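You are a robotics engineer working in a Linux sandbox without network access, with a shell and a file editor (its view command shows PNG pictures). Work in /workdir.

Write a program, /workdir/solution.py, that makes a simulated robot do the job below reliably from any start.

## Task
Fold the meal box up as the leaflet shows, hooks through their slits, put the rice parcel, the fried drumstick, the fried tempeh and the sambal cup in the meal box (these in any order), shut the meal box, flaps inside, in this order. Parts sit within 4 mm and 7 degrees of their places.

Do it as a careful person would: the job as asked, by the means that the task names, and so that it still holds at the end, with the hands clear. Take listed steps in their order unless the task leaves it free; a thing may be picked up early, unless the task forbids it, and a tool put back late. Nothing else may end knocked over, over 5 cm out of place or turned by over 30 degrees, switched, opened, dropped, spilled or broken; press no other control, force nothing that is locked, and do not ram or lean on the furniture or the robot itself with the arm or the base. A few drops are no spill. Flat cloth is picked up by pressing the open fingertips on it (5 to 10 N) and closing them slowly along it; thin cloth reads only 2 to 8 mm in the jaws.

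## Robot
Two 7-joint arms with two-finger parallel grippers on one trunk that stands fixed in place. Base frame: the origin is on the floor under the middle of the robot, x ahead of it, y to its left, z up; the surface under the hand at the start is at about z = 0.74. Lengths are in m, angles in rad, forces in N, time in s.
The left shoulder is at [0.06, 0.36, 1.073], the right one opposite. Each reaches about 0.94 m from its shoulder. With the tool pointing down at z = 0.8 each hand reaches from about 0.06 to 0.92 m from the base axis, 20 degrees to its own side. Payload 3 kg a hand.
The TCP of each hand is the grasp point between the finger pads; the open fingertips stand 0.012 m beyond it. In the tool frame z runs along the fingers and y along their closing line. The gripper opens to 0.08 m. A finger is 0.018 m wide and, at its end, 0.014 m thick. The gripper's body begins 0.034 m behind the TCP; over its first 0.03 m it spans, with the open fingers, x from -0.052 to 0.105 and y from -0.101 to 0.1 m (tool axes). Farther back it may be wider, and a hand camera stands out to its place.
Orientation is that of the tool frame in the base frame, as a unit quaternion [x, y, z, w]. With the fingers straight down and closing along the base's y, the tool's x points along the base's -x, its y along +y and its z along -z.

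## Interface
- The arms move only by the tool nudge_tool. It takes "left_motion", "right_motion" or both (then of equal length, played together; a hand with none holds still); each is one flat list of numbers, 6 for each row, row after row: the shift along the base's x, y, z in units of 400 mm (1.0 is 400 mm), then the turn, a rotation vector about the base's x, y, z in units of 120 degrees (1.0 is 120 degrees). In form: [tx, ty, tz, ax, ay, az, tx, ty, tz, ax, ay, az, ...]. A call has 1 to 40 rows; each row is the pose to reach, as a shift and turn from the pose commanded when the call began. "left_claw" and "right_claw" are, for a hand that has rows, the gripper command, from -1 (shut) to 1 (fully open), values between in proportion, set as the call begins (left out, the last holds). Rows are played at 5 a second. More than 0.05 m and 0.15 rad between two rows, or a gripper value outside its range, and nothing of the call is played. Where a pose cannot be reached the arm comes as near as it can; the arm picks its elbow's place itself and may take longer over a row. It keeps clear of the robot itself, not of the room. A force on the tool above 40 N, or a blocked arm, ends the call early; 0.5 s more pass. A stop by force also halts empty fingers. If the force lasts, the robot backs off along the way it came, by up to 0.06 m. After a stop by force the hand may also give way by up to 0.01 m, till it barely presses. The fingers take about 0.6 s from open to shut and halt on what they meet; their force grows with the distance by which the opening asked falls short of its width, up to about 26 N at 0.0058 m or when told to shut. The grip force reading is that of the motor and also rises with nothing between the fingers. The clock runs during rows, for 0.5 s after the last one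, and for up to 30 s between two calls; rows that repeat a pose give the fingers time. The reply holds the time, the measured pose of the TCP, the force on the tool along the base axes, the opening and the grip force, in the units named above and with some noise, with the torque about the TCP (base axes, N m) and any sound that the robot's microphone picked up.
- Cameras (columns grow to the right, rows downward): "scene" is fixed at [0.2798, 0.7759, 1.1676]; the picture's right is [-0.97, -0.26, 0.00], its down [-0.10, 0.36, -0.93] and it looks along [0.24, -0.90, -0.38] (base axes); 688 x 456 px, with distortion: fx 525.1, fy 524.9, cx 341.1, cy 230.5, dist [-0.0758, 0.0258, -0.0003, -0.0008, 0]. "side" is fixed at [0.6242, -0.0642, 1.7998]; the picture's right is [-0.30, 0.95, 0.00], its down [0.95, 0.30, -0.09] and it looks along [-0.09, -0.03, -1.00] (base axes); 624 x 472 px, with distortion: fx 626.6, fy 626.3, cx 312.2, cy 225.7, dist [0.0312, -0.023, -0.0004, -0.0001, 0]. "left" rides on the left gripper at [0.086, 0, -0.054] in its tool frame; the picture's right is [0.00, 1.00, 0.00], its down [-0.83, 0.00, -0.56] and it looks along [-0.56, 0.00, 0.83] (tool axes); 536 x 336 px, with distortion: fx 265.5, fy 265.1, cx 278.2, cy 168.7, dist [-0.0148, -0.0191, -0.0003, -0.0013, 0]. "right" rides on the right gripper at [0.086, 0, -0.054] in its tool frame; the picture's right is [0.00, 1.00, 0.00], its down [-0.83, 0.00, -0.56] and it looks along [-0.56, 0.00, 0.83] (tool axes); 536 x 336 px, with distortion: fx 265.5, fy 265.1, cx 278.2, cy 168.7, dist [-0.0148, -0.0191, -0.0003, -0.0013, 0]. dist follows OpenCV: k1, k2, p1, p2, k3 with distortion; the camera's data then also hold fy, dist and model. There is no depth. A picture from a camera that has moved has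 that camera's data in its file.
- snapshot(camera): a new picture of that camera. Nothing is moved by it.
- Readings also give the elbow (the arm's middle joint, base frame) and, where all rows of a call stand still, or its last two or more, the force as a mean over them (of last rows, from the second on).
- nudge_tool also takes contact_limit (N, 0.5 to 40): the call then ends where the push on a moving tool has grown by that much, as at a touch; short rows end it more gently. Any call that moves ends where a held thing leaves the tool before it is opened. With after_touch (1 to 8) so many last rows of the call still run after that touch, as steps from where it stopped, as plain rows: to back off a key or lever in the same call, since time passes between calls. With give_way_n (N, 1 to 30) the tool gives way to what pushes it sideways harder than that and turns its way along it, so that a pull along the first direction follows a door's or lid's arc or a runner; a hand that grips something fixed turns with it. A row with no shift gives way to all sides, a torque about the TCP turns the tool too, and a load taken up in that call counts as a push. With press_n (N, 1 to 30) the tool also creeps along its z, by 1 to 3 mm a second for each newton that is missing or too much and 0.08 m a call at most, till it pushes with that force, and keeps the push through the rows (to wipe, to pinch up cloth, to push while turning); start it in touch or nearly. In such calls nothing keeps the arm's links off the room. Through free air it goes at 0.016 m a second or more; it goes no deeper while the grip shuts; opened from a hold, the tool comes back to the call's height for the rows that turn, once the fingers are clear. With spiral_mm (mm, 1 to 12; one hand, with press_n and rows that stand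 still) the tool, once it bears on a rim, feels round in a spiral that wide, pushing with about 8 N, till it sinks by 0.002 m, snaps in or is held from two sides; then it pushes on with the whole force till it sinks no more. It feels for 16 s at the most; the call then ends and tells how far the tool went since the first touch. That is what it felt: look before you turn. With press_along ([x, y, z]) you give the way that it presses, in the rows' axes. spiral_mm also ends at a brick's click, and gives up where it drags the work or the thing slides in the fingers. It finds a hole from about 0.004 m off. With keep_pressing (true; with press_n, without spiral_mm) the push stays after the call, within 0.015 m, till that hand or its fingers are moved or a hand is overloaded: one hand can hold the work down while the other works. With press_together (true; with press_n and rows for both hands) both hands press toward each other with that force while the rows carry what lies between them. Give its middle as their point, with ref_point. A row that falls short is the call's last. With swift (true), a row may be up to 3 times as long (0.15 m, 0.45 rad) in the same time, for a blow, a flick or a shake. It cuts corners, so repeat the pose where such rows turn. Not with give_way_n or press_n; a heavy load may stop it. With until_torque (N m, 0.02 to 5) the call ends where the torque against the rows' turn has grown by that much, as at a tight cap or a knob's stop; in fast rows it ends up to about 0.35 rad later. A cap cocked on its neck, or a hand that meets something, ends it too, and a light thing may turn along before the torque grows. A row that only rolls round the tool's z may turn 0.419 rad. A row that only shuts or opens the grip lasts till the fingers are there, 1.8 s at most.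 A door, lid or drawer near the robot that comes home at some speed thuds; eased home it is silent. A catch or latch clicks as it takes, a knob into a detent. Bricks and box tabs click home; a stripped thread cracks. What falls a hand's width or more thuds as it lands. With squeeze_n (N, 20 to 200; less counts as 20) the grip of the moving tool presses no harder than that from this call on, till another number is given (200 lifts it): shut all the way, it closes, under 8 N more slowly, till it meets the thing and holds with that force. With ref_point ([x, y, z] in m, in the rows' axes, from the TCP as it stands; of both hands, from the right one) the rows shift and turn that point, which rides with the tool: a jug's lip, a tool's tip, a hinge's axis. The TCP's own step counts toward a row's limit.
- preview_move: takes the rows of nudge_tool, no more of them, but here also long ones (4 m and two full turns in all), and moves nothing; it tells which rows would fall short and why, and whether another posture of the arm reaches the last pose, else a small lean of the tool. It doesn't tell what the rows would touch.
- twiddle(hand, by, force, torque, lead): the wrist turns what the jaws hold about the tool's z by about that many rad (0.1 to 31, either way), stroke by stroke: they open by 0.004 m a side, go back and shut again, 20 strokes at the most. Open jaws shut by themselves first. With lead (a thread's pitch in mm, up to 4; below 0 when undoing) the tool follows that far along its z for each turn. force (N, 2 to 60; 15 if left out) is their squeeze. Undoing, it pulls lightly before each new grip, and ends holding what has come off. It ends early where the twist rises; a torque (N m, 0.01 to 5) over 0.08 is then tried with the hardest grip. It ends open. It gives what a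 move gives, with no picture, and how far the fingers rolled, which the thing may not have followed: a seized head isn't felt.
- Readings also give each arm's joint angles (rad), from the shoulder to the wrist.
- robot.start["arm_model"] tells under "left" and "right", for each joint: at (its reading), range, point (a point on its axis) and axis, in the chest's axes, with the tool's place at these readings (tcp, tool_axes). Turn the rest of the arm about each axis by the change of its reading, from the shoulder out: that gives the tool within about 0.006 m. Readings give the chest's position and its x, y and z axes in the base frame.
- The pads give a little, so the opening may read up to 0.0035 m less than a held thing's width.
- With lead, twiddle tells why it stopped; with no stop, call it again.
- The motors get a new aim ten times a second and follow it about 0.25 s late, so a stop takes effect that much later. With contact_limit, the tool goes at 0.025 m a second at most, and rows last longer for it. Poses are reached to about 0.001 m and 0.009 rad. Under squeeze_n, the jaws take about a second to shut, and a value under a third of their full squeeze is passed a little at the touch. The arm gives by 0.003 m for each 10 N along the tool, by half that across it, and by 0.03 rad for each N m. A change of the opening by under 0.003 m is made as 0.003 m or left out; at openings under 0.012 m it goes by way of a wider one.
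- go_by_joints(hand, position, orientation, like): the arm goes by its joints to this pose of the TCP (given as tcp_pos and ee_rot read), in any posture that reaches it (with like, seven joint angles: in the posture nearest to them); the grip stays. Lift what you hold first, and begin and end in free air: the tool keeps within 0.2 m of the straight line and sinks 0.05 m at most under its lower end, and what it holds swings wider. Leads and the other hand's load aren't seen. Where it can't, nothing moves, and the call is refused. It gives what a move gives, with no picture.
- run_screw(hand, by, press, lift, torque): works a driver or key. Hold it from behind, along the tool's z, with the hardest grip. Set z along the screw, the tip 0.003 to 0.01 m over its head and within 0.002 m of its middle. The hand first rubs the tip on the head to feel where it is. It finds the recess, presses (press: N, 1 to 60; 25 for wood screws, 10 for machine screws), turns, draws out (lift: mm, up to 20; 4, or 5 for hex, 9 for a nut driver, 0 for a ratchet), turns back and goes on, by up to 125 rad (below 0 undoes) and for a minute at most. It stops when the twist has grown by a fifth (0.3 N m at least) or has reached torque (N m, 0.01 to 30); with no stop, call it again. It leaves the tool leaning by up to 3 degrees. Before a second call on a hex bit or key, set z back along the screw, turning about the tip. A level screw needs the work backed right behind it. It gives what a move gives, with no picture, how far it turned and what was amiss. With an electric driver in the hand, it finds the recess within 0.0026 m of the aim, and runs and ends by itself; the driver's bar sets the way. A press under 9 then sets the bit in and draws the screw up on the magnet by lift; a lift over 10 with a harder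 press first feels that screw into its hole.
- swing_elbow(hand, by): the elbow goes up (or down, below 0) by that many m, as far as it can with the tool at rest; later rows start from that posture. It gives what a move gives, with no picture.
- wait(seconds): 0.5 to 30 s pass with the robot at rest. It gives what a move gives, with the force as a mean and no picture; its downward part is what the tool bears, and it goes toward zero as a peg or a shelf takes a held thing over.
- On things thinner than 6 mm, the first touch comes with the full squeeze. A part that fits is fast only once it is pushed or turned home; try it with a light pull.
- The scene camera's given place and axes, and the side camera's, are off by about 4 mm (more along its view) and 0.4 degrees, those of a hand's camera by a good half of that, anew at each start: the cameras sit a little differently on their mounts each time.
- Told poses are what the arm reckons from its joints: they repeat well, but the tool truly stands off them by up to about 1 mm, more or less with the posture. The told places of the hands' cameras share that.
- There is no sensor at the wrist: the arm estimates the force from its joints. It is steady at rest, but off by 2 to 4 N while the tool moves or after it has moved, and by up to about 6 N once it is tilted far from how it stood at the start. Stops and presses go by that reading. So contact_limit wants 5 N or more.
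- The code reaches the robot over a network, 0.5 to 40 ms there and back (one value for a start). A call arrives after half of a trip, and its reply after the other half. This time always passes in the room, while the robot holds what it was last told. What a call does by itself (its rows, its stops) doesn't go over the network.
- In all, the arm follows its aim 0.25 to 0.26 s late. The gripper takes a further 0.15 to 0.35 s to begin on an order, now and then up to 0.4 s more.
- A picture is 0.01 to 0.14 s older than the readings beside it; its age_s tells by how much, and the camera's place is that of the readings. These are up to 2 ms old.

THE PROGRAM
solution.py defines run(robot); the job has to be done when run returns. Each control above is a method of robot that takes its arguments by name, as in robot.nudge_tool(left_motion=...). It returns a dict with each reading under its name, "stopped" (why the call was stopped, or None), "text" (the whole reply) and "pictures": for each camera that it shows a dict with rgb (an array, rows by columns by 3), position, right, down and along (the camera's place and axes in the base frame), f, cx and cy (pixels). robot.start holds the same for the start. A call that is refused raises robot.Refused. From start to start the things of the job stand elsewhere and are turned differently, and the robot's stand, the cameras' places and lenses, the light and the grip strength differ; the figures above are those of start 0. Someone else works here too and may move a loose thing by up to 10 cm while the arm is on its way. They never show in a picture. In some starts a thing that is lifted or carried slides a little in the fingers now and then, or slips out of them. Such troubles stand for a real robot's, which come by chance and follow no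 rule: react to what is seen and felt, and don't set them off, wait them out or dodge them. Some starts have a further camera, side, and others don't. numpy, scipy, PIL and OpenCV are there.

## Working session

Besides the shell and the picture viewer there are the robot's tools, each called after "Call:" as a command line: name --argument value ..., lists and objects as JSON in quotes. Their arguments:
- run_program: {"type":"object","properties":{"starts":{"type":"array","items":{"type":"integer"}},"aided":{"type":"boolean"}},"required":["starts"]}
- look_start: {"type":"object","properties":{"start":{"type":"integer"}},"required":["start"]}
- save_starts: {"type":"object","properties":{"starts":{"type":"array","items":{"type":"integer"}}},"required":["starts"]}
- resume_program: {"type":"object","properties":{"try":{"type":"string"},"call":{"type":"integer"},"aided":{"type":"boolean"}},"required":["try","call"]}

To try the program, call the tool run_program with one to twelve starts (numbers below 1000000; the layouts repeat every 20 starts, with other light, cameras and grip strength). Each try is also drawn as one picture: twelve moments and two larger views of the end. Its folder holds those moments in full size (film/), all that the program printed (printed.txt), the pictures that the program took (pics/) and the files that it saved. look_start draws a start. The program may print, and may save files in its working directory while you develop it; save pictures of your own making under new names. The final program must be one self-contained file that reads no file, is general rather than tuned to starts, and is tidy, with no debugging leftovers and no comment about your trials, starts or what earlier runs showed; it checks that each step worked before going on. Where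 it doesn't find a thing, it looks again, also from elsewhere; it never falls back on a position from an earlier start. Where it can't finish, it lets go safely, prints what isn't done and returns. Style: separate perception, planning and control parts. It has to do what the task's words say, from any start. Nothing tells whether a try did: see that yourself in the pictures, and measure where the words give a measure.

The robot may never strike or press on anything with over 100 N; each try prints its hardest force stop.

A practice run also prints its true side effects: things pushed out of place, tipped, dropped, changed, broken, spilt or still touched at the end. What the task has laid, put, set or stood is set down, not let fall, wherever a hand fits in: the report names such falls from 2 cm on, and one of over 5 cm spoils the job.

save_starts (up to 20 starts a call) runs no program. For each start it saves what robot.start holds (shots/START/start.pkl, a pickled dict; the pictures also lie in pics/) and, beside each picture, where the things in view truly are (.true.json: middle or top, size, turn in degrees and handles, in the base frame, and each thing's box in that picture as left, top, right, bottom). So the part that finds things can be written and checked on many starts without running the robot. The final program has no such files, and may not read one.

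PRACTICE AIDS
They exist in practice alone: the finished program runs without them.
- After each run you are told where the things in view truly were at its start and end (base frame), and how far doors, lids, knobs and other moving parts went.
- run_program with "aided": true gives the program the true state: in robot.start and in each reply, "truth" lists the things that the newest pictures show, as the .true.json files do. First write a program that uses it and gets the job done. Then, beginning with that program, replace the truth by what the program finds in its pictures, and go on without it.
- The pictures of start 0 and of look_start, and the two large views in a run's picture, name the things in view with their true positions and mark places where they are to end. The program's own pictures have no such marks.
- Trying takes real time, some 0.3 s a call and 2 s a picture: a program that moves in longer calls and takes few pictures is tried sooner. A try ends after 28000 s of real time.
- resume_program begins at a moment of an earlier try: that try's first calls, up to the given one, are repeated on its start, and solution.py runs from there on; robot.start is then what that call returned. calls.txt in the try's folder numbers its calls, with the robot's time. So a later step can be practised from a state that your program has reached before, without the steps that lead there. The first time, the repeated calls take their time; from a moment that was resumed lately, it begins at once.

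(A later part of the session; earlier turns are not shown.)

Call:
run_program --starts '[342,345,348,349,350,352,355,357]' --aided true

```text
start 342: the program ran to its end; ended at 988 s after 581 calls; force stops 1, the hardest at 40 N; side effects: none; picture: runs/097_start342/film.png
truly, at the start (base frame, m): meal box middle [0.573, -0.093, 0.741], turned -97.0 degrees; rice parcel middle [0.581, -0.472, 0.76], turned 44.0 degrees; meal box inside top [0.573, -0.093, 0.741], turned -97.0 degrees; fried drumstick middle [0.711, 0.25, 0.759], turned 64.0 degrees; fried tempeh middle [0.797, 0.216, 0.753], turned 50.0 degrees; sambal cup middle [0.652, -0.535, 0.757], turned 48.0 degrees; meal box front right hook middle [0.481, -0.217, 0.741], turned to 0.0 degrees (shut 90.0, open 0.0); meal box front right corner tab middle [0.475, -0.19, 0.741], turned to 0.0 degrees (shut 90.0, open 0.0); meal box right wall middle [0.558, -0.209, 0.741], turned to 0.0 degrees (shut 90.0, open 0.0); meal box back right hook middle [0.632, -0.237, 0.741], turned to 0.0 degrees (shut 90.0, open 0.0); meal box back right corner tab middle [0.644, -0.212, 0.741], turned to 0.0 degrees (shut 90.0, open 0.0); meal box left wall middle [0.588, 0.023, 0.741], turned to 0.0 degrees (shut 90.0, open 0.0); meal box front left hook middle [0.515, 0.051, 0.741], turned to 0.0 degrees (shut 90.0, open 0.0); meal box back left hook middle [0.666, 0.031, 0.741], turned to 0.0 degrees (shut 90.0, open 0.0); meal box front left corner tab middle [0.503, 0.026, 0.741], turned to 0.0 degrees (shut 90.0, open 0.0); meal box front wall middle [0.487, -0.082, 0.741], turned to -0.0 degrees (shut 90.0, open 0.0)
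truly, at the end (base frame, m): meal box middle [0.538, -0.001, 0.741], turned -90.0 degrees; meal box right lid wing middle [0.541, -0.086, 0.789], turned to 93.2 degrees (shut 90.0, open 0.0); meal box left lid wing middle [0.54, 0.085, 0.789], turned to 91.4 degrees (shut 90.0, open 0.0); meal box right wall middle [0.539, -0.089, 0.77], turned to 89.6 degrees (shut 90.0, open 0.0); meal box left wall middle [0.537, 0.087, 0.77], turned to 90.3 degrees (shut 90.0, open 0.0); meal box back left corner tab middle [0.577, 0.09, 0.768], turned to 89.7 degrees (shut 90.0, open 0.0); meal box back right corner tab middle [0.579, -0.091, 0.768], turned to 89.5 degrees (shut 90.0, open 0.0); meal box front right corner tab middle [0.499, -0.091, 0.768], turned to 89.6 degrees (shut 90.0, open 0.0); meal box front left corner tab middle [0.497, 0.089, 0.768], turned to 89.6 degrees (shut 90.0, open 0.0); meal box back left hook middle [0.556, 0.085, 0.76], turned to 89.9 degrees (shut 90.0, open 0.0); meal box lid middle [0.54, -0.001, 0.799], turned to 90.4 degrees (shut 90.0, open 0.0); meal box tuck flap middle [0.482, -0.001, 0.787], turned to 86.9 degrees (shut 90.0, open 0.0); meal box back wall middle [0.597, 0.0, 0.769], turned to 88.7 degrees (shut 90.0, open 0.0); meal box front wall middle [0.479, -0.001, 0.769], turned to 89.6 degrees (shut 90.0, open 0.0); yellow tray middle [0.74, 0.248, 0.746], turned 56.0 degrees; pink tray middle [0.611, -0.499, 0.746], turned 48.0 degrees
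truly, parts that move: meal box front right hook turns from 90 (shut) to 0 (open) degrees: 0 at the start, -0.2 to 172 on the way, 89.7 at the end; meal box front right corner tab turns from 90 (shut) to 0 (open) degrees: 0 at the start, -0.2 to 90.7 on the way, 89.6 at the end; meal box right wall turns from 90 (shut) to 0 (open) degrees: 0 at the start, 0 to 168 on the way, 89.6 at the end; meal box back right hook turns from 90 (shut) to 0 (open) degrees: 0 at the start, -0.2 to 172 on the way, 90.4 at the end; meal box back right corner tab turns from 90 (shut) to 0 (open) degrees: 0 at the start, -0.2 to 125.5 on the way, 89.5 at the end; meal box left wall turns from 90 (shut) to 0 (open) degrees: 0 at the start, 0 to 167.8 on the way, 90.3 at the end; meal box front left hook turns from 90 (shut) to 0 (open) degrees: 0 at the start, -0.1 to 172 on the way, 90 at the end; meal box back left hook turns from 90 (shut) to 0 (open) degrees: 0 at the start, -0.1 to 172 on the way, 89.9 at the end
Setback in trying to bend the back left tab: a move was stopped in row 5 (left hand): the force on the tool passed its limit at 40 N (the readings are from after the stop); the commanded pose is now the measured one
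The meal box is folded, filled and shut.

start 345: the program ran to its end; ended at 920 s after 544 calls; force stops 0; side effects: none; picture: runs/097_start345/film.png
truly, at the start (base frame, m): meal box middle [0.614, 0.057, 0.741], turned -21.0 degrees; rice parcel middle [0.572, -0.389, 0.76], turned -172.0 degrees; meal box inside top [0.614, 0.057, 0.741], turned -21.0 degrees; fried drumstick middle [0.666, 0.429, 0.759], turned -94.0 degrees; fried tempeh middle [0.574, 0.428, 0.753], turned -108.0 degrees; sambal cup middle [0.552, -0.296, 0.757], turned -168.0 degrees; meal box left lid wing middle [0.587, 0.253, 0.741], turned to 0.0 degrees (shut 90.0, open 0.0); yellow tray middle [0.638, 0.419, 0.746], turned -102.0 degrees; meal box tuck flap middle [0.701, 0.285, 0.741], turned to 0.0 degrees (shut 90.0, open 0.0); meal box back left corner tab middle [0.543, 0.176, 0.741], turned to 0.0 degrees (shut 90.0, open 0.0); meal box lid middle [0.676, 0.219, 0.741], turned to -0.0 degrees (shut 90.0, open 0.0); meal box back left hook middle [0.515, 0.177, 0.741], turned to 0.0 degrees (shut 90.0, open 0.0); meal box front wall middle [0.583, -0.024, 0.741], turned to -0.0 degrees (shut 90.0, open 0.0); meal box back wall middle [0.645, 0.139, 0.741], turned to -0.0 degrees (shut 90.0, open 0.0); meal box front left corner tab middle [0.482, 0.017, 0.741], turned to 0.0 degrees (shut 90.0, open 0.0); meal box front left hook middle [0.461, 0.034, 0.741], turned to 0.0 degrees (shut 90.0, open 0.0)
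truly, at the end (base frame, m): meal box middle [0.542, -0.003, 0.741], turned -89.0 degrees; rice parcel middle [0.557, -0.052, 0.757], turned 87.0 degrees; meal box right lid wing middle [0.546, -0.089, 0.789], turned to 92.1 degrees (shut 90.0, open 0.0); meal box left lid wing middle [0.543, 0.082, 0.789], turned to 93.0 degrees (shut 90.0, open 0.0); meal box right wall middle [0.543, -0.092, 0.77], turned to 89.8 degrees (shut 90.0, open 0.0); meal box left wall middle [0.541, 0.085, 0.77], turned to 89.7 degrees (shut 90.0, open 0.0); meal box back right corner tab middle [0.583, -0.093, 0.768], turned to 89.7 degrees (shut 90.0, open 0.0); meal box back left corner tab middle [0.581, 0.087, 0.768], turned to 89.7 degrees (shut 90.0, open 0.0); meal box front right corner tab middle [0.503, -0.094, 0.768], turned to 89.6 degrees (shut 90.0, open 0.0); meal box front left corner tab middle [0.501, 0.086, 0.768], turned to 89.6 degrees (shut 90.0, open 0.0); meal box back right hook middle [0.562, -0.089, 0.76], turned to 89.3 degrees (shut 90.0, open 0.0); meal box lid middle [0.544, -0.003, 0.799], turned to 90.9 degrees (shut 90.0, open 0.0); meal box tuck flap middle [0.486, -0.004, 0.786], turned to 86.3 degrees (shut 90.0, open 0.0); meal box back wall middle [0.601, -0.003, 0.769], turned to 88.7 degrees (shut 90.0, open 0.0); meal box front wall middle [0.484, -0.004, 0.769], turned to 89.5 degrees (shut 90.0, open 0.0); pink tray middle [0.563, -0.35, 0.746], turned -168.0 degrees
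truly, parts that move: meal box left lid wing turns from 90 (shut) to 0 (open) degrees: 0 at the start, -1.9 to 172 on the way, 93 at the end; meal box tuck flap turns from 90 (shut) to 0 (open) degrees: 0 at the start, -0.2 to 111.8 on the way, 86.3 at the end; meal box back left corner tab turns from 90 (shut) to 0 (open) degrees: 0 at the start, -0.1 to 126.2 on the way, 89.7 at the end; meal box lid turns from 90 (shut) to 0 (open) degrees: -0 at the start, -2.3 to 90.9 on the way, 90.9 at the end; meal box back left hook turns from 90 (shut) to 0 (open) degrees: 0 at the start, -0.1 to 172 on the way, 90.1 at the end; meal box front wall turns from 90 (shut) to 0 (open) degrees: -0 at the start, -0 to 90.4 on the way, 89.5 at the end; meal box back wall turns from 90 (shut) to 0 (open) degrees: -0 at the start, -0 to 90.5 on the way, 88.7 at the end; meal box front left corner tab turns from 90 (shut) to 0 (open) degrees: 0 at the start, -0.1 to 90.7 on the way, 89.6 at the end
The meal box is folded, filled and shut.

start 348: the program ran to its end; ended at 874 s after 529 calls; force stops 0; side effects: none; picture: runs/097_start348/film.png
truly, at the start (base frame, m): meal box middle [0.623, 0.013, 0.741], turned -169.0 degrees; rice parcel middle [0.602, -0.333, 0.76], turned 23.0 degrees; meal box inside top [0.623, 0.013, 0.741], turned -169.0 degrees; fried drumstick middle [0.676, 0.365, 0.759], turned 45.0 degrees; fried tempeh middle [0.746, 0.306, 0.753], turned 31.0 degrees; sambal cup middle [0.645, -0.418, 0.757], turned 27.0 degrees; meal box tuck flap middle [0.671, -0.226, 0.741], turned to 0.0 degrees (shut 90.0, open 0.0); meal box right lid wing middle [0.563, -0.176, 0.741], turned to 0.0 degrees (shut 90.0, open 0.0); meal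 box lid middle [0.657, -0.157, 0.741], turned to -0.0 degrees (shut 90.0, open 0.0); meal box back wall middle [0.64, -0.073, 0.741], turned to -0.0 degrees (shut 90.0, open 0.0); pink tray middle [0.62, -0.369, 0.746], turned 27.0 degrees; meal box back right corner tab middle [0.533, -0.093, 0.741], turned to 0.0 degrees (shut 90.0, open 0.0); meal box left lid wing middle [0.751, -0.138, 0.741], turned to 0.0 degrees (shut 90.0, open 0.0); meal box back right hook middle [0.505, -0.089, 0.741], turned to 0.0 degrees (shut 90.0, open 0.0); meal box back left corner tab middle [0.746, -0.049, 0.741], turned to 0.0 degrees (shut 90.0, open 0.0); meal box right wall middle [0.508, -0.011, 0.741], turned to 0.0 degrees (shut 90.0, open 0.0)
truly, at the end (base frame, m): meal box middle [0.54, 0.001, 0.741], turned -89.0 degrees; rice parcel middle [0.56, -0.048, 0.757], turned 84.0 degrees; meal box left lid wing middle [0.542, 0.087, 0.788], turned to 92.2 degrees (shut 90.0, open 0.0); meal box right lid wing middle [0.543, -0.084, 0.788], turned to 92.9 degrees (shut 90.0, open 0.0); meal box left wall middle [0.539, 0.089, 0.77], turned to 89.9 degrees (shut 90.0, open 0.0); meal box right wall middle [0.541, -0.087, 0.77], turned to 89.7 degrees (shut 90.0, open 0.0); meal box back left corner tab middle [0.579, 0.092, 0.768], turned to 89.7 degrees (shut 90.0, open 0.0); meal box back right corner tab middle [0.581, -0.089, 0.768], turned to 89.6 degrees (shut 90.0, open 0.0); meal box front left corner tab middle [0.5, 0.091, 0.768], turned to 89.6 degrees (shut 90.0, open 0.0); meal box front right corner tab middle [0.501, -0.089, 0.768], turned to 89.6 degrees (shut 90.0, open 0.0); meal box lid middle [0.542, 0.001, 0.798], turned to 91.3 degrees (shut 90.0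, open 0.0); meal box tuck flap middle [0.484, 0.001, 0.785], turned to 86.1 degrees (shut 90.0, open 0.0); meal box back wall middle [0.599, 0.002, 0.769], turned to 88.7 degrees (shut 90.0, open 0.0); meal box front wall middle [0.482, 0.001, 0.769], turned to 89.6 degrees (shut 90.0, open 0.0); pink tray middle [0.62, -0.369, 0.746], turned 27.0 degrees; yellow tray middle [0.703, 0.355, 0.746], turned 37.0 degrees
truly, parts that move: meal box tuck flap turns from 90 (shut) to 0 (open) degrees: 0 at the start, -0.5 to 128.9 on the way, 86.1 at the end; meal box right lid wing turns from 90 (shut) to 0 (open) degrees: 0 at the start, -2.5 to 172 on the way, 92.9 at the end; meal box lid turns from 90 (shut) to 0 (open) degrees: -0 at the start, -1.9 to 91.3 on the way, 91.3 at the end; meal box back wall turns from 90 (shut) to 0 (open) degrees: -0 at the start, -0 to 90.5 on the way, 88.7 at the end; meal box back right corner tab turns from 90 (shut) to 0 (open) degrees: 0 at the start, -0.2 to 125.3 on the way, 89.6 at the end; meal box left lid wing turns from 90 (shut) to 0 (open) degrees: 0 at the start, -0.1 to 172 on the way, 92.2 at the end; meal box back right hook turns from 90 (shut) to 0 (open) degrees: 0 at the start, -0.3 to 172 on the way, 90.3 at the end; meal box back left corner tab turns from 90 (shut) to 0 (open) degrees: 0 at the start, -0.1 to 125.8 on the way, 89.7 at the end
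The meal box is folded, filled and shut.

start 349: the program ran to its end; ended at 1429 s after 809 calls; force stops 0; side effects: none; picture: runs/097_start349/film.png
truly, at the start (base frame, m): meal box middle [0.482, -0.117, 0.741], turned 46.0 degrees; rice parcel middle [0.585, -0.518, 0.76], turned -169.0 degrees; meal box inside top [0.482, -0.117, 0.741], turned 46.0 degrees; fried drumstick middle [0.442, 0.351, 0.759], turned 15.0 degrees; fried tempeh middle [0.473, 0.265, 0.753], turned 1.0 degrees; sambal cup middle [0.56, -0.427, 0.757], turned -165.0 degrees; meal box back right corner tab middle [0.497, 0.021, 0.741], turned to 0.0 degrees (shut 90.0, open 0.0); meal box back right hook middle [0.522, 0.033, 0.741], turned to 0.0 degrees (shut 90.0, open 0.0); meal box right lid wing middle [0.425, 0.072, 0.741], turned to 0.0 degrees (shut 90.0, open 0.0); meal box right wall middle [0.564, -0.033, 0.741], turned to 0.0 degrees (shut 90.0, open 0.0); meal box lid middle [0.358, 0.004, 0.741], turned to -0.0 degrees (shut 90.0, open 0.0); meal box back wall middle [0.42, -0.056, 0.741], turned to -0.0 degrees (shut 90.0, open 0.0); meal box tuck flap middle [0.308, 0.054, 0.741], turned to 0.0 degrees (shut 90.0, open 0.0); meal box front right hook middle [0.631, -0.074, 0.741], turned to 0.0 degrees (shut 90.0, open 0.0); meal box front right corner tab middle [0.619, -0.099, 0.741], turned to 0.0 degrees (shut 90.0, open 0.0); meal box left lid wing middle [0.292, -0.064, 0.741], turned to 0.0 degrees (shut 90.0, open 0.0)
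truly, at the end (base frame, m): meal box middle [0.433, -0.003, 0.741], turned -88.0 degrees; rice parcel middle [0.45, -0.054, 0.757], turned -91.0 degrees; meal box inside top [0.433, -0.003, 0.741], turned -88.0 degrees; fried drumstick middle [0.432, 0.048, 0.756], turned 80.0 degrees; fried tempeh middle [0.463, -0.004, 0.75], turned 1.0 degrees; sambal cup middle [0.407, -0.013, 0.754], turned -169.0 degrees; meal box right lid wing middle [0.453, -0.088, 0.839], turned to 93.0 degrees (shut 90.0, open 0.0); meal box left lid wing middle [0.447, 0.083, 0.839], turned to 92.8 degrees (shut 90.0, open 0.0); meal box tuck flap middle [0.412, -0.004, 0.897], turned to 33.4 degrees (shut 90.0, open 0.0); meal box lid middle [0.458, -0.002, 0.845], turned to 34.6 degrees (shut 90.0, open 0.0); meal box right wall middle [0.436, -0.092, 0.77], turned to 89.7 degrees (shut 90.0, open 0.0); meal box left wall middle [0.43, 0.085, 0.77], turned to 89.6 degrees (shut 90.0, open 0.0); meal box front right corner tab middle [0.396, -0.095, 0.768], turned to 88.3 degrees (shut 90.0, open 0.0); meal box front left corner tab middle [0.39, 0.086, 0.768], turned to 88.3 degrees (shut 90.0, open 0.0); meal box back right corner tab middle [0.475, -0.092, 0.768], turned to 88.8 degrees (shut 90.0, open 0.0); meal box back left corner tab middle [0.47, 0.088, 0.768], turned to 88.9 degrees (shut 90.0, open 0.0)
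truly, parts that move: meal box back right corner tab turns from 90 (shut) to 0 (open) degrees: 0 at the start, -0.1 to 124.1 on the way, 88.8 at the end; meal box back right hook turns from 90 (shut) to 0 (open) degrees: 0 at the start, -0.1 to 172 on the way, 90 at the end; meal box right lid wing turns from 90 (shut) to 0 (open) degrees: 0 at the start, -0.1 to 172 on the way, 93 at the end; meal box right wall turns from 90 (shut) to 0 (open) degrees: 0 at the start, 0 to 168 on the way, 89.7 at the end; meal box lid turns from 90 (shut) to 0 (open) degrees: -0 at the start, -1.8 to 64.4 on the way, 34.6 at the end; meal box back wall turns from 90 (shut) to 0 (open) degrees: -0 at the start, -0.1 to 90.5 on the way, 90.5 at the end; meal box tuck flap turns from 90 (shut) to 0 (open) degrees: 0 at the start, -0.6 to 80.4 on the way, 33.4 at the end; meal box front right hook turns from 90 (shut) to 0 (open) degrees: 0 at the start, -0.1 to 172 on the way, 89.4 at the end
Setback in trying to shut the lid with its flaps inside: an arm fell short of its pose
Setback in trying to shut the lid with its flaps inside: an arm fell short of its pose
Setback in trying to shut the lid with its flaps inside: an arm fell short of its pose
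Setback in trying to shut the lid with its flaps inside: an arm fell short of its pose
Setback in trying to shut the lid with its flaps inside: an arm fell short of its pose
Setback in trying to shut the lid with its flaps inside: an arm fell short of its pose
Setback in trying to shut the lid with its flaps inside: an arm fell short of its pose
Setback in trying to shut the lid with its flaps inside: an arm fell short of its pose
Setback in trying to shut the lid with its flaps inside: an arm fell short of its pose
Setback in trying to shut the lid with its flaps inside: an arm fell short of its pose
Setback in trying to shut the lid with its flaps inside: an arm fell short of its pose
Setback in trying to shut the lid with its flaps inside: an arm fell short of its pose
Not done: shut the lid with its flaps inside

start 350: the program ran to its end; ended at 971 s after 570 calls; force stops 1, the hardest at 40 N; side effects: none; picture: runs/097_start350/film.png
truly, at the start (base frame, m): meal box middle [0.686, -0.259, 0.741], turned 54.0 degrees; rice parcel middle [0.685, -0.539, 0.76], turned 24.0 degrees; meal box inside top [0.686, -0.259, 0.741], turned 54.0 degrees; fried drumstick middle [0.627, 0.257, 0.759], turned 18.0 degrees; fried tempeh middle [0.663, 0.172, 0.753], turned 4.0 degrees; sambal cup middle [0.73, -0.623, 0.757], turned 28.0 degrees; meal box back left hook middle [0.545, -0.324, 0.741], turned to 0.0 degrees (shut 90.0, open 0.0); meal box back left corner tab middle [0.553, -0.297, 0.741], turned to 0.0 degrees (shut 90.0, open 0.0); meal box left lid wing middle [0.49, -0.235, 0.741], turned to 0.0 degrees (shut 90.0, open 0.0); meal box left wall middle [0.617, -0.354, 0.741], turned to 0.0 degrees (shut 90.0, open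 0.0); meal box back wall middle [0.616, -0.208, 0.741], turned to -0.0 degrees (shut 90.0, open 0.0); meal box lid middle [0.546, -0.157, 0.741], turned to -0.0 degrees (shut 90.0, open 0.0); meal box front left hook middle [0.668, -0.413, 0.741], turned to 0.0 degrees (shut 90.0, open 0.0); meal box tuck flap middle [0.489, -0.116, 0.741], turned to 0.0 degrees (shut 90.0, open 0.0); meal box front left corner tab middle [0.691, -0.398, 0.741], turned to 0.0 degrees (shut 90.0, open 0.0); meal box right lid wing middle [0.603, -0.08, 0.741], turned to 0.0 degrees (shut 90.0, open 0.0)
truly, at the end (base frame, m): meal box middle [0.538, -0.077, 0.741], turned -90.0 degrees; meal box left lid wing middle [0.54, 0.008, 0.788], turned to 93.2 degrees (shut 90.0, open 0.0); meal box right lid wing middle [0.541, -0.162, 0.788], turned to 93.1 degrees (shut 90.0, open 0.0); meal box left wall middle [0.538, 0.012, 0.77], turned to 89.8 degrees (shut 90.0, open 0.0); meal box right wall middle [0.539, -0.165, 0.77], turned to 89.7 degrees (shut 90.0, open 0.0); meal box back left corner tab middle [0.578, 0.014, 0.768], turned to 89.7 degrees (shut 90.0, open 0.0); meal box back right corner tab middle [0.579, -0.167, 0.768], turned to 89.6 degrees (shut 90.0, open 0.0); meal box front right corner tab middle [0.499, -0.167, 0.768], turned to 90.1 degrees (shut 90.0, open 0.0); meal box front left corner tab middle [0.498, 0.013, 0.768], turned to 89.6 degrees (shut 90.0, open 0.0); meal box lid middle [0.54, -0.077, 0.798], turned to 91.6 degrees (shut 90.0, open 0.0); meal box tuck flap middle [0.482, -0.077, 0.784], turned to 85.3 degrees (shut 90.0, open 0.0); meal box back wall middle [0.597, -0.076, 0.769], turned to 88.7 degrees (shut 90.0, open 0.0); meal box front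 wall middle [0.48, -0.077, 0.769], turned to 89.3 degrees (shut 90.0, open 0.0); yellow tray middle [0.646, 0.235, 0.746], turned 10.0 degrees; pink tray middle [0.704, -0.574, 0.746], turned 28.0 degrees
truly, parts that move: meal box back left hook turns from 90 (shut) to 0 (open) degrees: 0 at the start, -0.1 to 172 on the way, 90.2 at the end; meal box back left corner tab turns from 90 (shut) to 0 (open) degrees: 0 at the start, -0.2 to 122.9 on the way, 89.7 at the end; meal box left lid wing turns from 90 (shut) to 0 (open) degrees: 0 at the start, -0.2 to 172 on the way, 93.2 at the end; meal box left wall turns from 90 (shut) to 0 (open) degrees: 0 at the start, 0 to 168 on the way, 89.8 at the end; meal box back wall turns from 90 (shut) to 0 (open) degrees: -0 at the start, -0 to 90.5 on the way, 88.7 at the end; meal box lid turns from 90 (shut) to 0 (open) degrees: -0 at the start, -2.7 to 91.6 on the way, 91.6 at the end; meal box front left hook turns from 90 (shut) to 0 (open) degrees: 0 at the start, -0.1 to 172 on the way, 89.8 at the end; meal box tuck flap turns from 90 (shut) to 0 (open) degrees: 0 at the start, -0.3 to 117.3 on the way, 85.3 at the end
Setback in trying to bend the back right tab: a move was stopped in row 5 (right hand): the force on the tool passed its limit at 40 N (the readings are from after the stop); the commanded pose is now the measured one
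The meal box is folded, filled and shut.

start 352: the program ran to its end; ended at 885 s after 524 calls; force stops 0; side effects: none; picture: runs/097_start352/film.png
truly, at the start (base frame, m): meal box middle [0.687, 0.057, 0.741], turned 103.0 degrees; rice parcel middle [0.524, -0.214, 0.76], turned 4.0 degrees; meal box inside top [0.687, 0.057, 0.741], turned 103.0 degrees; fried drumstick middle [0.688, 0.405, 0.759], turned -34.0 degrees; fried tempeh middle [0.643, 0.325, 0.753], turned -48.0 degrees; sambal cup middle [0.537, -0.308, 0.757], turned 8.0 degrees; pink tray middle [0.529, -0.254, 0.746], turned 8.0 degrees; meal box back left hook middle [0.642, -0.092, 0.741], turned to 0.0 degrees (shut 90.0, open 0.0); meal box back left corner tab middle [0.627, -0.068, 0.741], turned to 0.0 degrees (shut 90.0, open 0.0); meal box left lid wing middle [0.539, -0.075, 0.741], turned to 0.0 degrees (shut 90.0, open 0.0); meal box right lid wing middle [0.497, 0.112, 0.741], turned to 0.0 degrees (shut 90.0, open 0.0); meal box back right hook middle [0.583, 0.172, 0.741], turned to 0.0 degrees (shut 90.0, open 0.0); meal box back right corner tab middle [0.579, 0.144, 0.741], turned to 0.0 degrees (shut 90.0, open 0.0); meal box left wall middle [0.712, -0.058, 0.741], turned to 0.0 degrees (shut 90.0, open 0.0); meal box right wall middle [0.661, 0.171, 0.741], turned to 0.0 degrees (shut 90.0, open 0.0); meal box front left hook middle [0.791, -0.058, 0.741], turned to 0.0 degrees (shut 90.0, open 0.0)
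truly, at the end (base frame, m): meal box middle [0.534, 0.056, 0.741], turned -90.0 degrees; meal box left lid wing middle [0.536, 0.141, 0.788], turned to 92.9 degrees (shut 90.0, open 0.0); meal box right lid wing middle [0.537, -0.03, 0.788], turned to 92.8 degrees (shut 90.0, open 0.0); meal box left wall middle [0.533, 0.144, 0.77], turned to 89.8 degrees (shut 90.0, open 0.0); meal box right wall middle [0.534, -0.033, 0.77], turned to 89.6 degrees (shut 90.0, open 0.0); meal box back left corner tab middle [0.573, 0.146, 0.768], turned to 89.7 degrees (shut 90.0, open 0.0); meal box back right corner tab middle [0.575, -0.034, 0.768], turned to 89.6 degrees (shut 90.0, open 0.0); meal box front left corner tab middle [0.493, 0.146, 0.768], turned to 89.6 degrees (shut 90.0, open 0.0); meal box front right corner tab middle [0.495, -0.035, 0.768], turned to 89.6 degrees (shut 90.0, open 0.0); meal box back left hook middle [0.552, 0.141, 0.76], turned to 89.4 degrees (shut 90.0, open 0.0); meal box lid middle [0.536, 0.056, 0.797], turned to 92.0 degrees (shut 90.0, open 0.0); meal box tuck flap middle [0.478, 0.055, 0.783], turned to 85.3 degrees (shut 90.0, open 0.0); meal box back wall middle [0.593, 0.056, 0.769], turned to 88.6 degrees (shut 90.0, open 0.0); pink tray middle [0.529, -0.254, 0.746], turned 8.0 degrees; meal box front wall middle [0.475, 0.055, 0.769], turned to 89.6 degrees (shut 90.0, open 0.0); yellow tray middle [0.683, 0.377, 0.746], turned -42.0 degrees
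truly, parts that move: meal box back left hook turns from 90 (shut) to 0 (open) degrees: 0 at the start, -0.1 to 172 on the way, 89.4 at the end; meal box back left corner tab turns from 90 (shut) to 0 (open) degrees: 0 at the start, -0.1 to 124.1 on the way, 89.7 at the end; meal box left lid wing turns from 90 (shut) to 0 (open) degrees: 0 at the start, -0.6 to 172 on the way, 92.9 at the end; meal box right lid wing turns from 90 (shut) to 0 (open) degrees: 0 at the start, -2.3 to 172 on the way, 92.8 at the end; meal box back right hook turns from 90 (shut) to 0 (open) degrees: 0 at the start, -0.2 to 172 on the way, 89.6 at the end; meal box back right corner tab turns from 90 (shut) to 0 (open) degrees: 0 at the start, -0.1 to 122.7 on the way, 89.6 at the end; meal box left wall turns from 90 (shut) to 0 (open) degrees: 0 at the start, 0 to 167.7 on the way, 89.8 at the end; meal box right wall turns from 90 (shut) to 0 (open) degrees: 0 at the start, 0 to 167.2 on the way, 89.6 at the end
The meal box is folded, filled and shut.

start 355: the program ran to its end; ended at 1159 s after 671 calls; force stops 0; side effects: none; picture: runs/097_start355/film.png
truly, at the start (base frame, m): meal box middle [0.553, -0.203, 0.741], turned -106.0 degrees; rice parcel middle [0.658, -0.466, 0.76], turned 67.0 degrees; meal box inside top [0.553, -0.203, 0.741], turned -106.0 degrees; fried drumstick middle [0.722, 0.155, 0.759], turned -38.0 degrees; fried tempeh middle [0.671, 0.079, 0.753], turned -52.0 degrees; sambal cup middle [0.748, -0.497, 0.757], turned 71.0 degrees; meal box front right hook middle [0.442, -0.311, 0.741], turned to 0.0 degrees (shut 90.0, open 0.0); meal box right wall middle [0.52, -0.316, 0.741], turned to 0.0 degrees (shut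 90.0, open 0.0); meal box front right corner tab middle [0.441, -0.283, 0.741], turned to 0.0 degrees (shut 90.0, open 0.0); yellow tray middle [0.714, 0.127, 0.746], turned -46.0 degrees; meal box back right hook middle [0.588, -0.354, 0.741], turned to 0.0 degrees (shut 90.0, open 0.0); meal box back right corner tab middle [0.605, -0.332, 0.741], turned to 0.0 degrees (shut 90.0, open 0.0); pink tray middle [0.696, -0.479, 0.746], turned 71.0 degrees; meal box front wall middle [0.47, -0.179, 0.741], turned to -0.0 degrees (shut 90.0, open 0.0); meal box right lid wing middle [0.692, -0.344, 0.741], turned to 0.0 degrees (shut 90.0, open 0.0); meal box back wall middle [0.637, -0.228, 0.741], turned to -0.0 degrees (shut 90.0, open 0.0)
truly, at the end (base frame, m): meal box middle [0.532, -0.147, 0.741], turned -89.0 degrees; fried drumstick middle [0.532, -0.094, 0.756], turned 77.0 degrees; meal box right lid wing middle [0.536, -0.233, 0.789], turned to 93.4 degrees (shut 90.0, open 0.0); meal box left lid wing middle [0.533, -0.062, 0.789], turned to 92.9 degrees (shut 90.0, open 0.0); meal box right wall middle [0.533, -0.236, 0.77], turned to 89.9 degrees (shut 90.0, open 0.0); meal box left wall middle [0.53, -0.059, 0.77], turned to 89.6 degrees (shut 90.0, open 0.0); meal box back left corner tab middle [0.57, -0.056, 0.768], turned to 89.4 degrees (shut 90.0, open 0.0); meal box back right corner tab middle [0.573, -0.237, 0.768], turned to 89.3 degrees (shut 90.0, open 0.0); meal box front right corner tab middle [0.493, -0.239, 0.768], turned to 89.0 degrees (shut 90.0, open 0.0); meal box front left corner tab middle [0.49, -0.058, 0.768], turned to 89.0 degrees (shut 90.0, open 0.0); meal box back left hook middle [0.549, -0.062, 0.76], turned to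 89.4 degrees (shut 90.0, open 0.0); meal box lid middle [0.534, -0.147, 0.799], turned to 90.7 degrees (shut 90.0, open 0.0); meal box tuck flap middle [0.475, -0.148, 0.786], turned to 85.8 degrees (shut 90.0, open 0.0); meal box back wall middle [0.591, -0.146, 0.769], turned to 88.6 degrees (shut 90.0, open 0.0); meal box front wall middle [0.473, -0.148, 0.769], turned to 89.0 degrees (shut 90.0, open 0.0); yellow tray middle [0.714, 0.127, 0.746], turned -46.0 degrees
truly, parts that move: meal box front right hook turns from 90 (shut) to 0 (open) degrees: 0 at the start, -0.3 to 172 on the way, 90.1 at the end; meal box right wall turns from 90 (shut) to 0 (open) degrees: 0 at the start, 0 to 167.9 on the way, 89.9 at the end; meal box front right corner tab turns from 90 (shut) to 0 (open) degrees: 0 at the start, -0.2 to 90.6 on the way, 89 at the end; meal box back right hook turns from 90 (shut) to 0 (open) degrees: 0 at the start, -0.3 to 172 on the way, 89.9 at the end; meal box back right corner tab turns from 90 (shut) to 0 (open) degrees: 0 at the start, -0.2 to 125.3 on the way, 89.3 at the end; meal box front wall turns from 90 (shut) to 0 (open) degrees: -0 at the start, -0 to 90.5 on the way, 89 at the end; meal box right lid wing turns from 90 (shut) to 0 (open) degrees: 0 at the start, -1.8 to 172 on the way, 93.4 at the end; meal box back wall turns from 90 (shut) to 0 (open) degrees: -0 at the start, -0.2 to 90.5 on the way, 88.6 at the end
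Setback in trying to shut the lid with its flaps inside: an arm fell short of its pose
Setback in trying to shut the lid with its flaps inside: an arm fell short of its pose
Setback in trying to shut the lid with its flaps inside: an arm fell short of its pose
Setback in trying to shut the lid with its flaps inside: an arm fell short of its pose
Setback in trying to shut the lid with its flaps inside: an arm fell short of its pose
The meal box is folded, filled and shut.

start 357: the program ran to its end; ended at 936 s after 535 calls; force stops 0; side effects: none; picture: runs/097_start357/film.png
truly, at the start (base frame, m): meal box middle [0.619, -0.055, 0.741], turned -1.0 degrees; rice parcel middle [0.709, -0.363, 0.76], turned -121.0 degrees; meal box inside top [0.619, -0.055, 0.741], turned -1.0 degrees; fried drumstick middle [0.665, 0.415, 0.759], turned -153.0 degrees; fried tempeh middle [0.617, 0.493, 0.753], turned -167.0 degrees; sambal cup middle [0.625, -0.319, 0.757], turned -117.0 degrees; meal box front wall middle [0.617, -0.142, 0.741], turned to -0.0 degrees (shut 90.0, open 0.0); meal box front left corner tab middle [0.509, -0.138, 0.741], turned to 0.0 degrees (shut 90.0, open 0.0); meal box front left hook middle [0.483, -0.129, 0.741], turned to 0.0 degrees (shut 90.0, open 0.0); meal box left wall middle [0.502, -0.053, 0.741], turned to 0.0 degrees (shut 90.0, open 0.0); meal box front right corner tab middle [0.726, -0.143, 0.741], turned to 0.0 degrees (shut 90.0, open 0.0); meal box front right hook middle [0.753, -0.134, 0.741], turned to 0.0 degrees (shut 90.0, open 0.0); meal box tuck flap middle [0.624, 0.189, 0.741], turned to 0.0 degrees (shut 90.0, open 0.0); meal box left lid wing middle [0.527, 0.12, 0.741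], turned to 0.0 degrees (shut 90.0, open 0.0); meal box right wall middle [0.736, -0.058, 0.741], turned to 0.0 degrees (shut 90.0, open 0.0); pink tray middle [0.673, -0.344, 0.746], turned -117.0 degrees
truly, at the end (base frame, m): meal box middle [0.536, -0.006, 0.741], turned -89.0 degrees; rice parcel middle [0.548, -0.058, 0.757], turned -94.0 degrees; meal box left lid wing middle [0.537, 0.079, 0.788], turned to 93.2 degrees (shut 90.0, open 0.0); meal box right lid wing middle [0.539, -0.092, 0.788], turned to 93.3 degrees (shut 90.0, open 0.0); meal box left wall middle [0.535, 0.082, 0.77], turned to 89.8 degrees (shut 90.0, open 0.0); meal box right wall middle [0.537, -0.095, 0.77], turned to 89.7 degrees (shut 90.0, open 0.0); meal box back left corner tab middle [0.575, 0.084, 0.768], turned to 89.6 degrees (shut 90.0, open 0.0); meal box back right corner tab middle [0.577, -0.096, 0.768], turned to 89.6 degrees (shut 90.0, open 0.0); meal box front right corner tab middle [0.497, -0.097, 0.768], turned to 90.0 degrees (shut 90.0, open 0.0); meal box front left corner tab middle [0.495, 0.083, 0.768], turned to 89.5 degrees (shut 90.0, open 0.0); meal box back right hook middle [0.555, -0.092, 0.76], turned to 90.4 degrees (shut 90.0, open 0.0); meal box lid middle [0.538, -0.006, 0.798], turned to 91.3 degrees (shut 90.0, open 0.0); meal box tuck flap middle [0.48, -0.007, 0.785], turned to 85.9 degrees (shut 90.0, open 0.0); meal box back wall middle [0.595, -0.006, 0.769], turned to 88.7 degrees (shut 90.0, open 0.0); meal box front wall middle [0.477, -0.007, 0.769], turned to 89.5 degrees (shut 90.0, open 0.0); pink tray middle [0.673, -0.344, 0.746], turned -117.0 degrees
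truly, parts that move: meal box front wall turns from 90 (shut) to 0 (open) degrees: -0 at the start, -0 to 90.5 on the way, 89.5 at the end; meal box front left corner tab turns from 90 (shut) to 0 (open) degrees: 0 at the start, -0.1 to 90.6 on the way, 89.5 at the end; meal box front left hook turns from 90 (shut) to 0 (open) degrees: 0 at the start, -0.3 to 172 on the way, 89.8 at the end; meal box left wall turns from 90 (shut) to 0 (open) degrees: 0 at the start, 0 to 167.5 on the way, 89.8 at the end; meal box front right corner tab turns from 90 (shut) to 0 (open) degrees: 0 at the start, -0.2 to 90.7 on the way, 90 at the end; meal box front right hook turns from 90 (shut) to 0 (open) degrees: 0 at the start, -0.1 to 172 on the way, 89.9 at the end; meal box tuck flap turns from 90 (shut) to 0 (open) degrees: 0 at the start, -1.2 to 113.5 on the way, 85.9 at the end; meal box left lid wing turns from 90 (shut) to 0 (open) degrees: 0 at the start, -1.7 to 172 on the way, 93.2 at the end
The meal box is folded, filled and shut.
```

```bash
cd /workdir; for d in runs/097_*; do echo "## $d $(grep -c RETRY $d/log.txt) $(grep -h SETBACK $d/log.txt | cut -c1-70 | tr '\n' ' ')"; grep -h "^prised" $d/log.txt | grep "B[LR]T" | sed -E 's/prised [0-9.]+ //; s/F\[.*t0//' | tr '\n' ' '; echo; grep -h -A2 "^backed" $d/log.txt | grep ^tuck | sed -E 's/tuck [0-9.]+ [0-9.]+ //; s/F\[.*t0//' | tr '\n' ' '; echo; done
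```

```text
## runs/097_start342 1 SETBACK a move was stopped in row 5 (left hand): the force on the tool 
r[-1.3  0.2  0.2]  BLH=106.3 BLT=50.1 l[ 1.2 -0.2  0.3]  BRH=100.4 BRT=51.1 
l[-0.3  0.1  1.3]  BW=88.7 TF=110.5 l[-0.1  0.6  0.8]  LID=73 
## runs/097_start345 0 
r[0.1 0.2 0.1]  BLH=90.4 BLT=54.9 l[0.8 0.  0.7]  BRH=98.9 BRT=52.2 
l[-0.1  0.1  1. ]  BW=88.7 TF=111.7 l[ 0.1 -0.   0.8]  LID=73.3 
## runs/097_start348 0 
r[-0.6 -0.3  0.7]  BLH=99.5 BLT=52.5 l[ 1.  -0.8  1. ]  BRH=98.8 BRT=51.5 
r[-0.1  0.6  1.4]  BW=88.7 LID=62.1 TF=128.9 r[0.4 0.  0.3]  LID=73.4 TF=114.7 
## runs/097_start349 11 SETBACK an arm fell short of its pose SETBACK an arm fell short of its pose SETBACK an arm fell short of its pose SETBACK an arm fell short of its pose SETBACK an arm fell short of its pose SETBACK an arm fell short of its pose SETBACK an arm fell short of its pose SETBACK an arm fell short of its pose SETBACK an arm fell short of its pose SETBACK an arm fell short of its pose SETBACK an arm fell short of its pose SETBACK an arm fell short of its pose 
r[-0.8  0.3  1.3]  BLH=96.8 BLT=51.4 l[-0.2  0.2  0.3]  BRH=90.3 BRT=54.8 

## runs/097_start350 1 SETBACK a move was stopped in row 5 (right hand): the force on the too 
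r[-1.1 -0.5  1.1]  BLH=100.9 BLT=50.3 l[ 1.4 -0.1  1.1]  BRH=101.2 BRT=50.2 
l[-0.8 -0.2  0.7]  BW=88.7 LID=62.4 TF=116.1 l[-0.3  0.2  0.7]  LID=73.4 TF=117.3 
## runs/097_start352 0 
r[-0.7  0.1  1. ]  BLH=121 BLT=49.9 l[1.  0.3 1.4]  BRH=105.2 BRT=50.2 
r[ 0.6 -0.   1.4]  BW=88.6 TF=107.7 r[0.2 0.4 0.9]  LID=73.9 TF=108.4 
## runs/097_start355 5 SETBACK an arm fell short of its pose SETBACK an arm fell short of its pose SETBACK an arm fell short of its pose SETBACK an arm fell short of its pose SETBACK an arm fell short of its pose 
r[-0.1 -0.2  0.7]  BLH=89.7 BLT=53.3 l[ 0.3 -0.2 -0.1]  BRH=90.2 BRT=54.9 
l[-0.2 -0.1  0.5]  BW=88.6 LID=61.6 TF=111.6 l[-0.4  1.3  1.2]  LID=72.3 
## runs/097_start357 1 
r[-0.7  0.2  1.2]  BLH=102.8 BLT=51.2 l[1.3 0.1 0.4]  BRH=101.2 BRT=50.9 
l[ 0.2 -0.6 -0. ]  BW=88.7 LID=62 TF=112.8 l[-0.2  0.1  0.6]  LID=73.1 TF=113.5 
```

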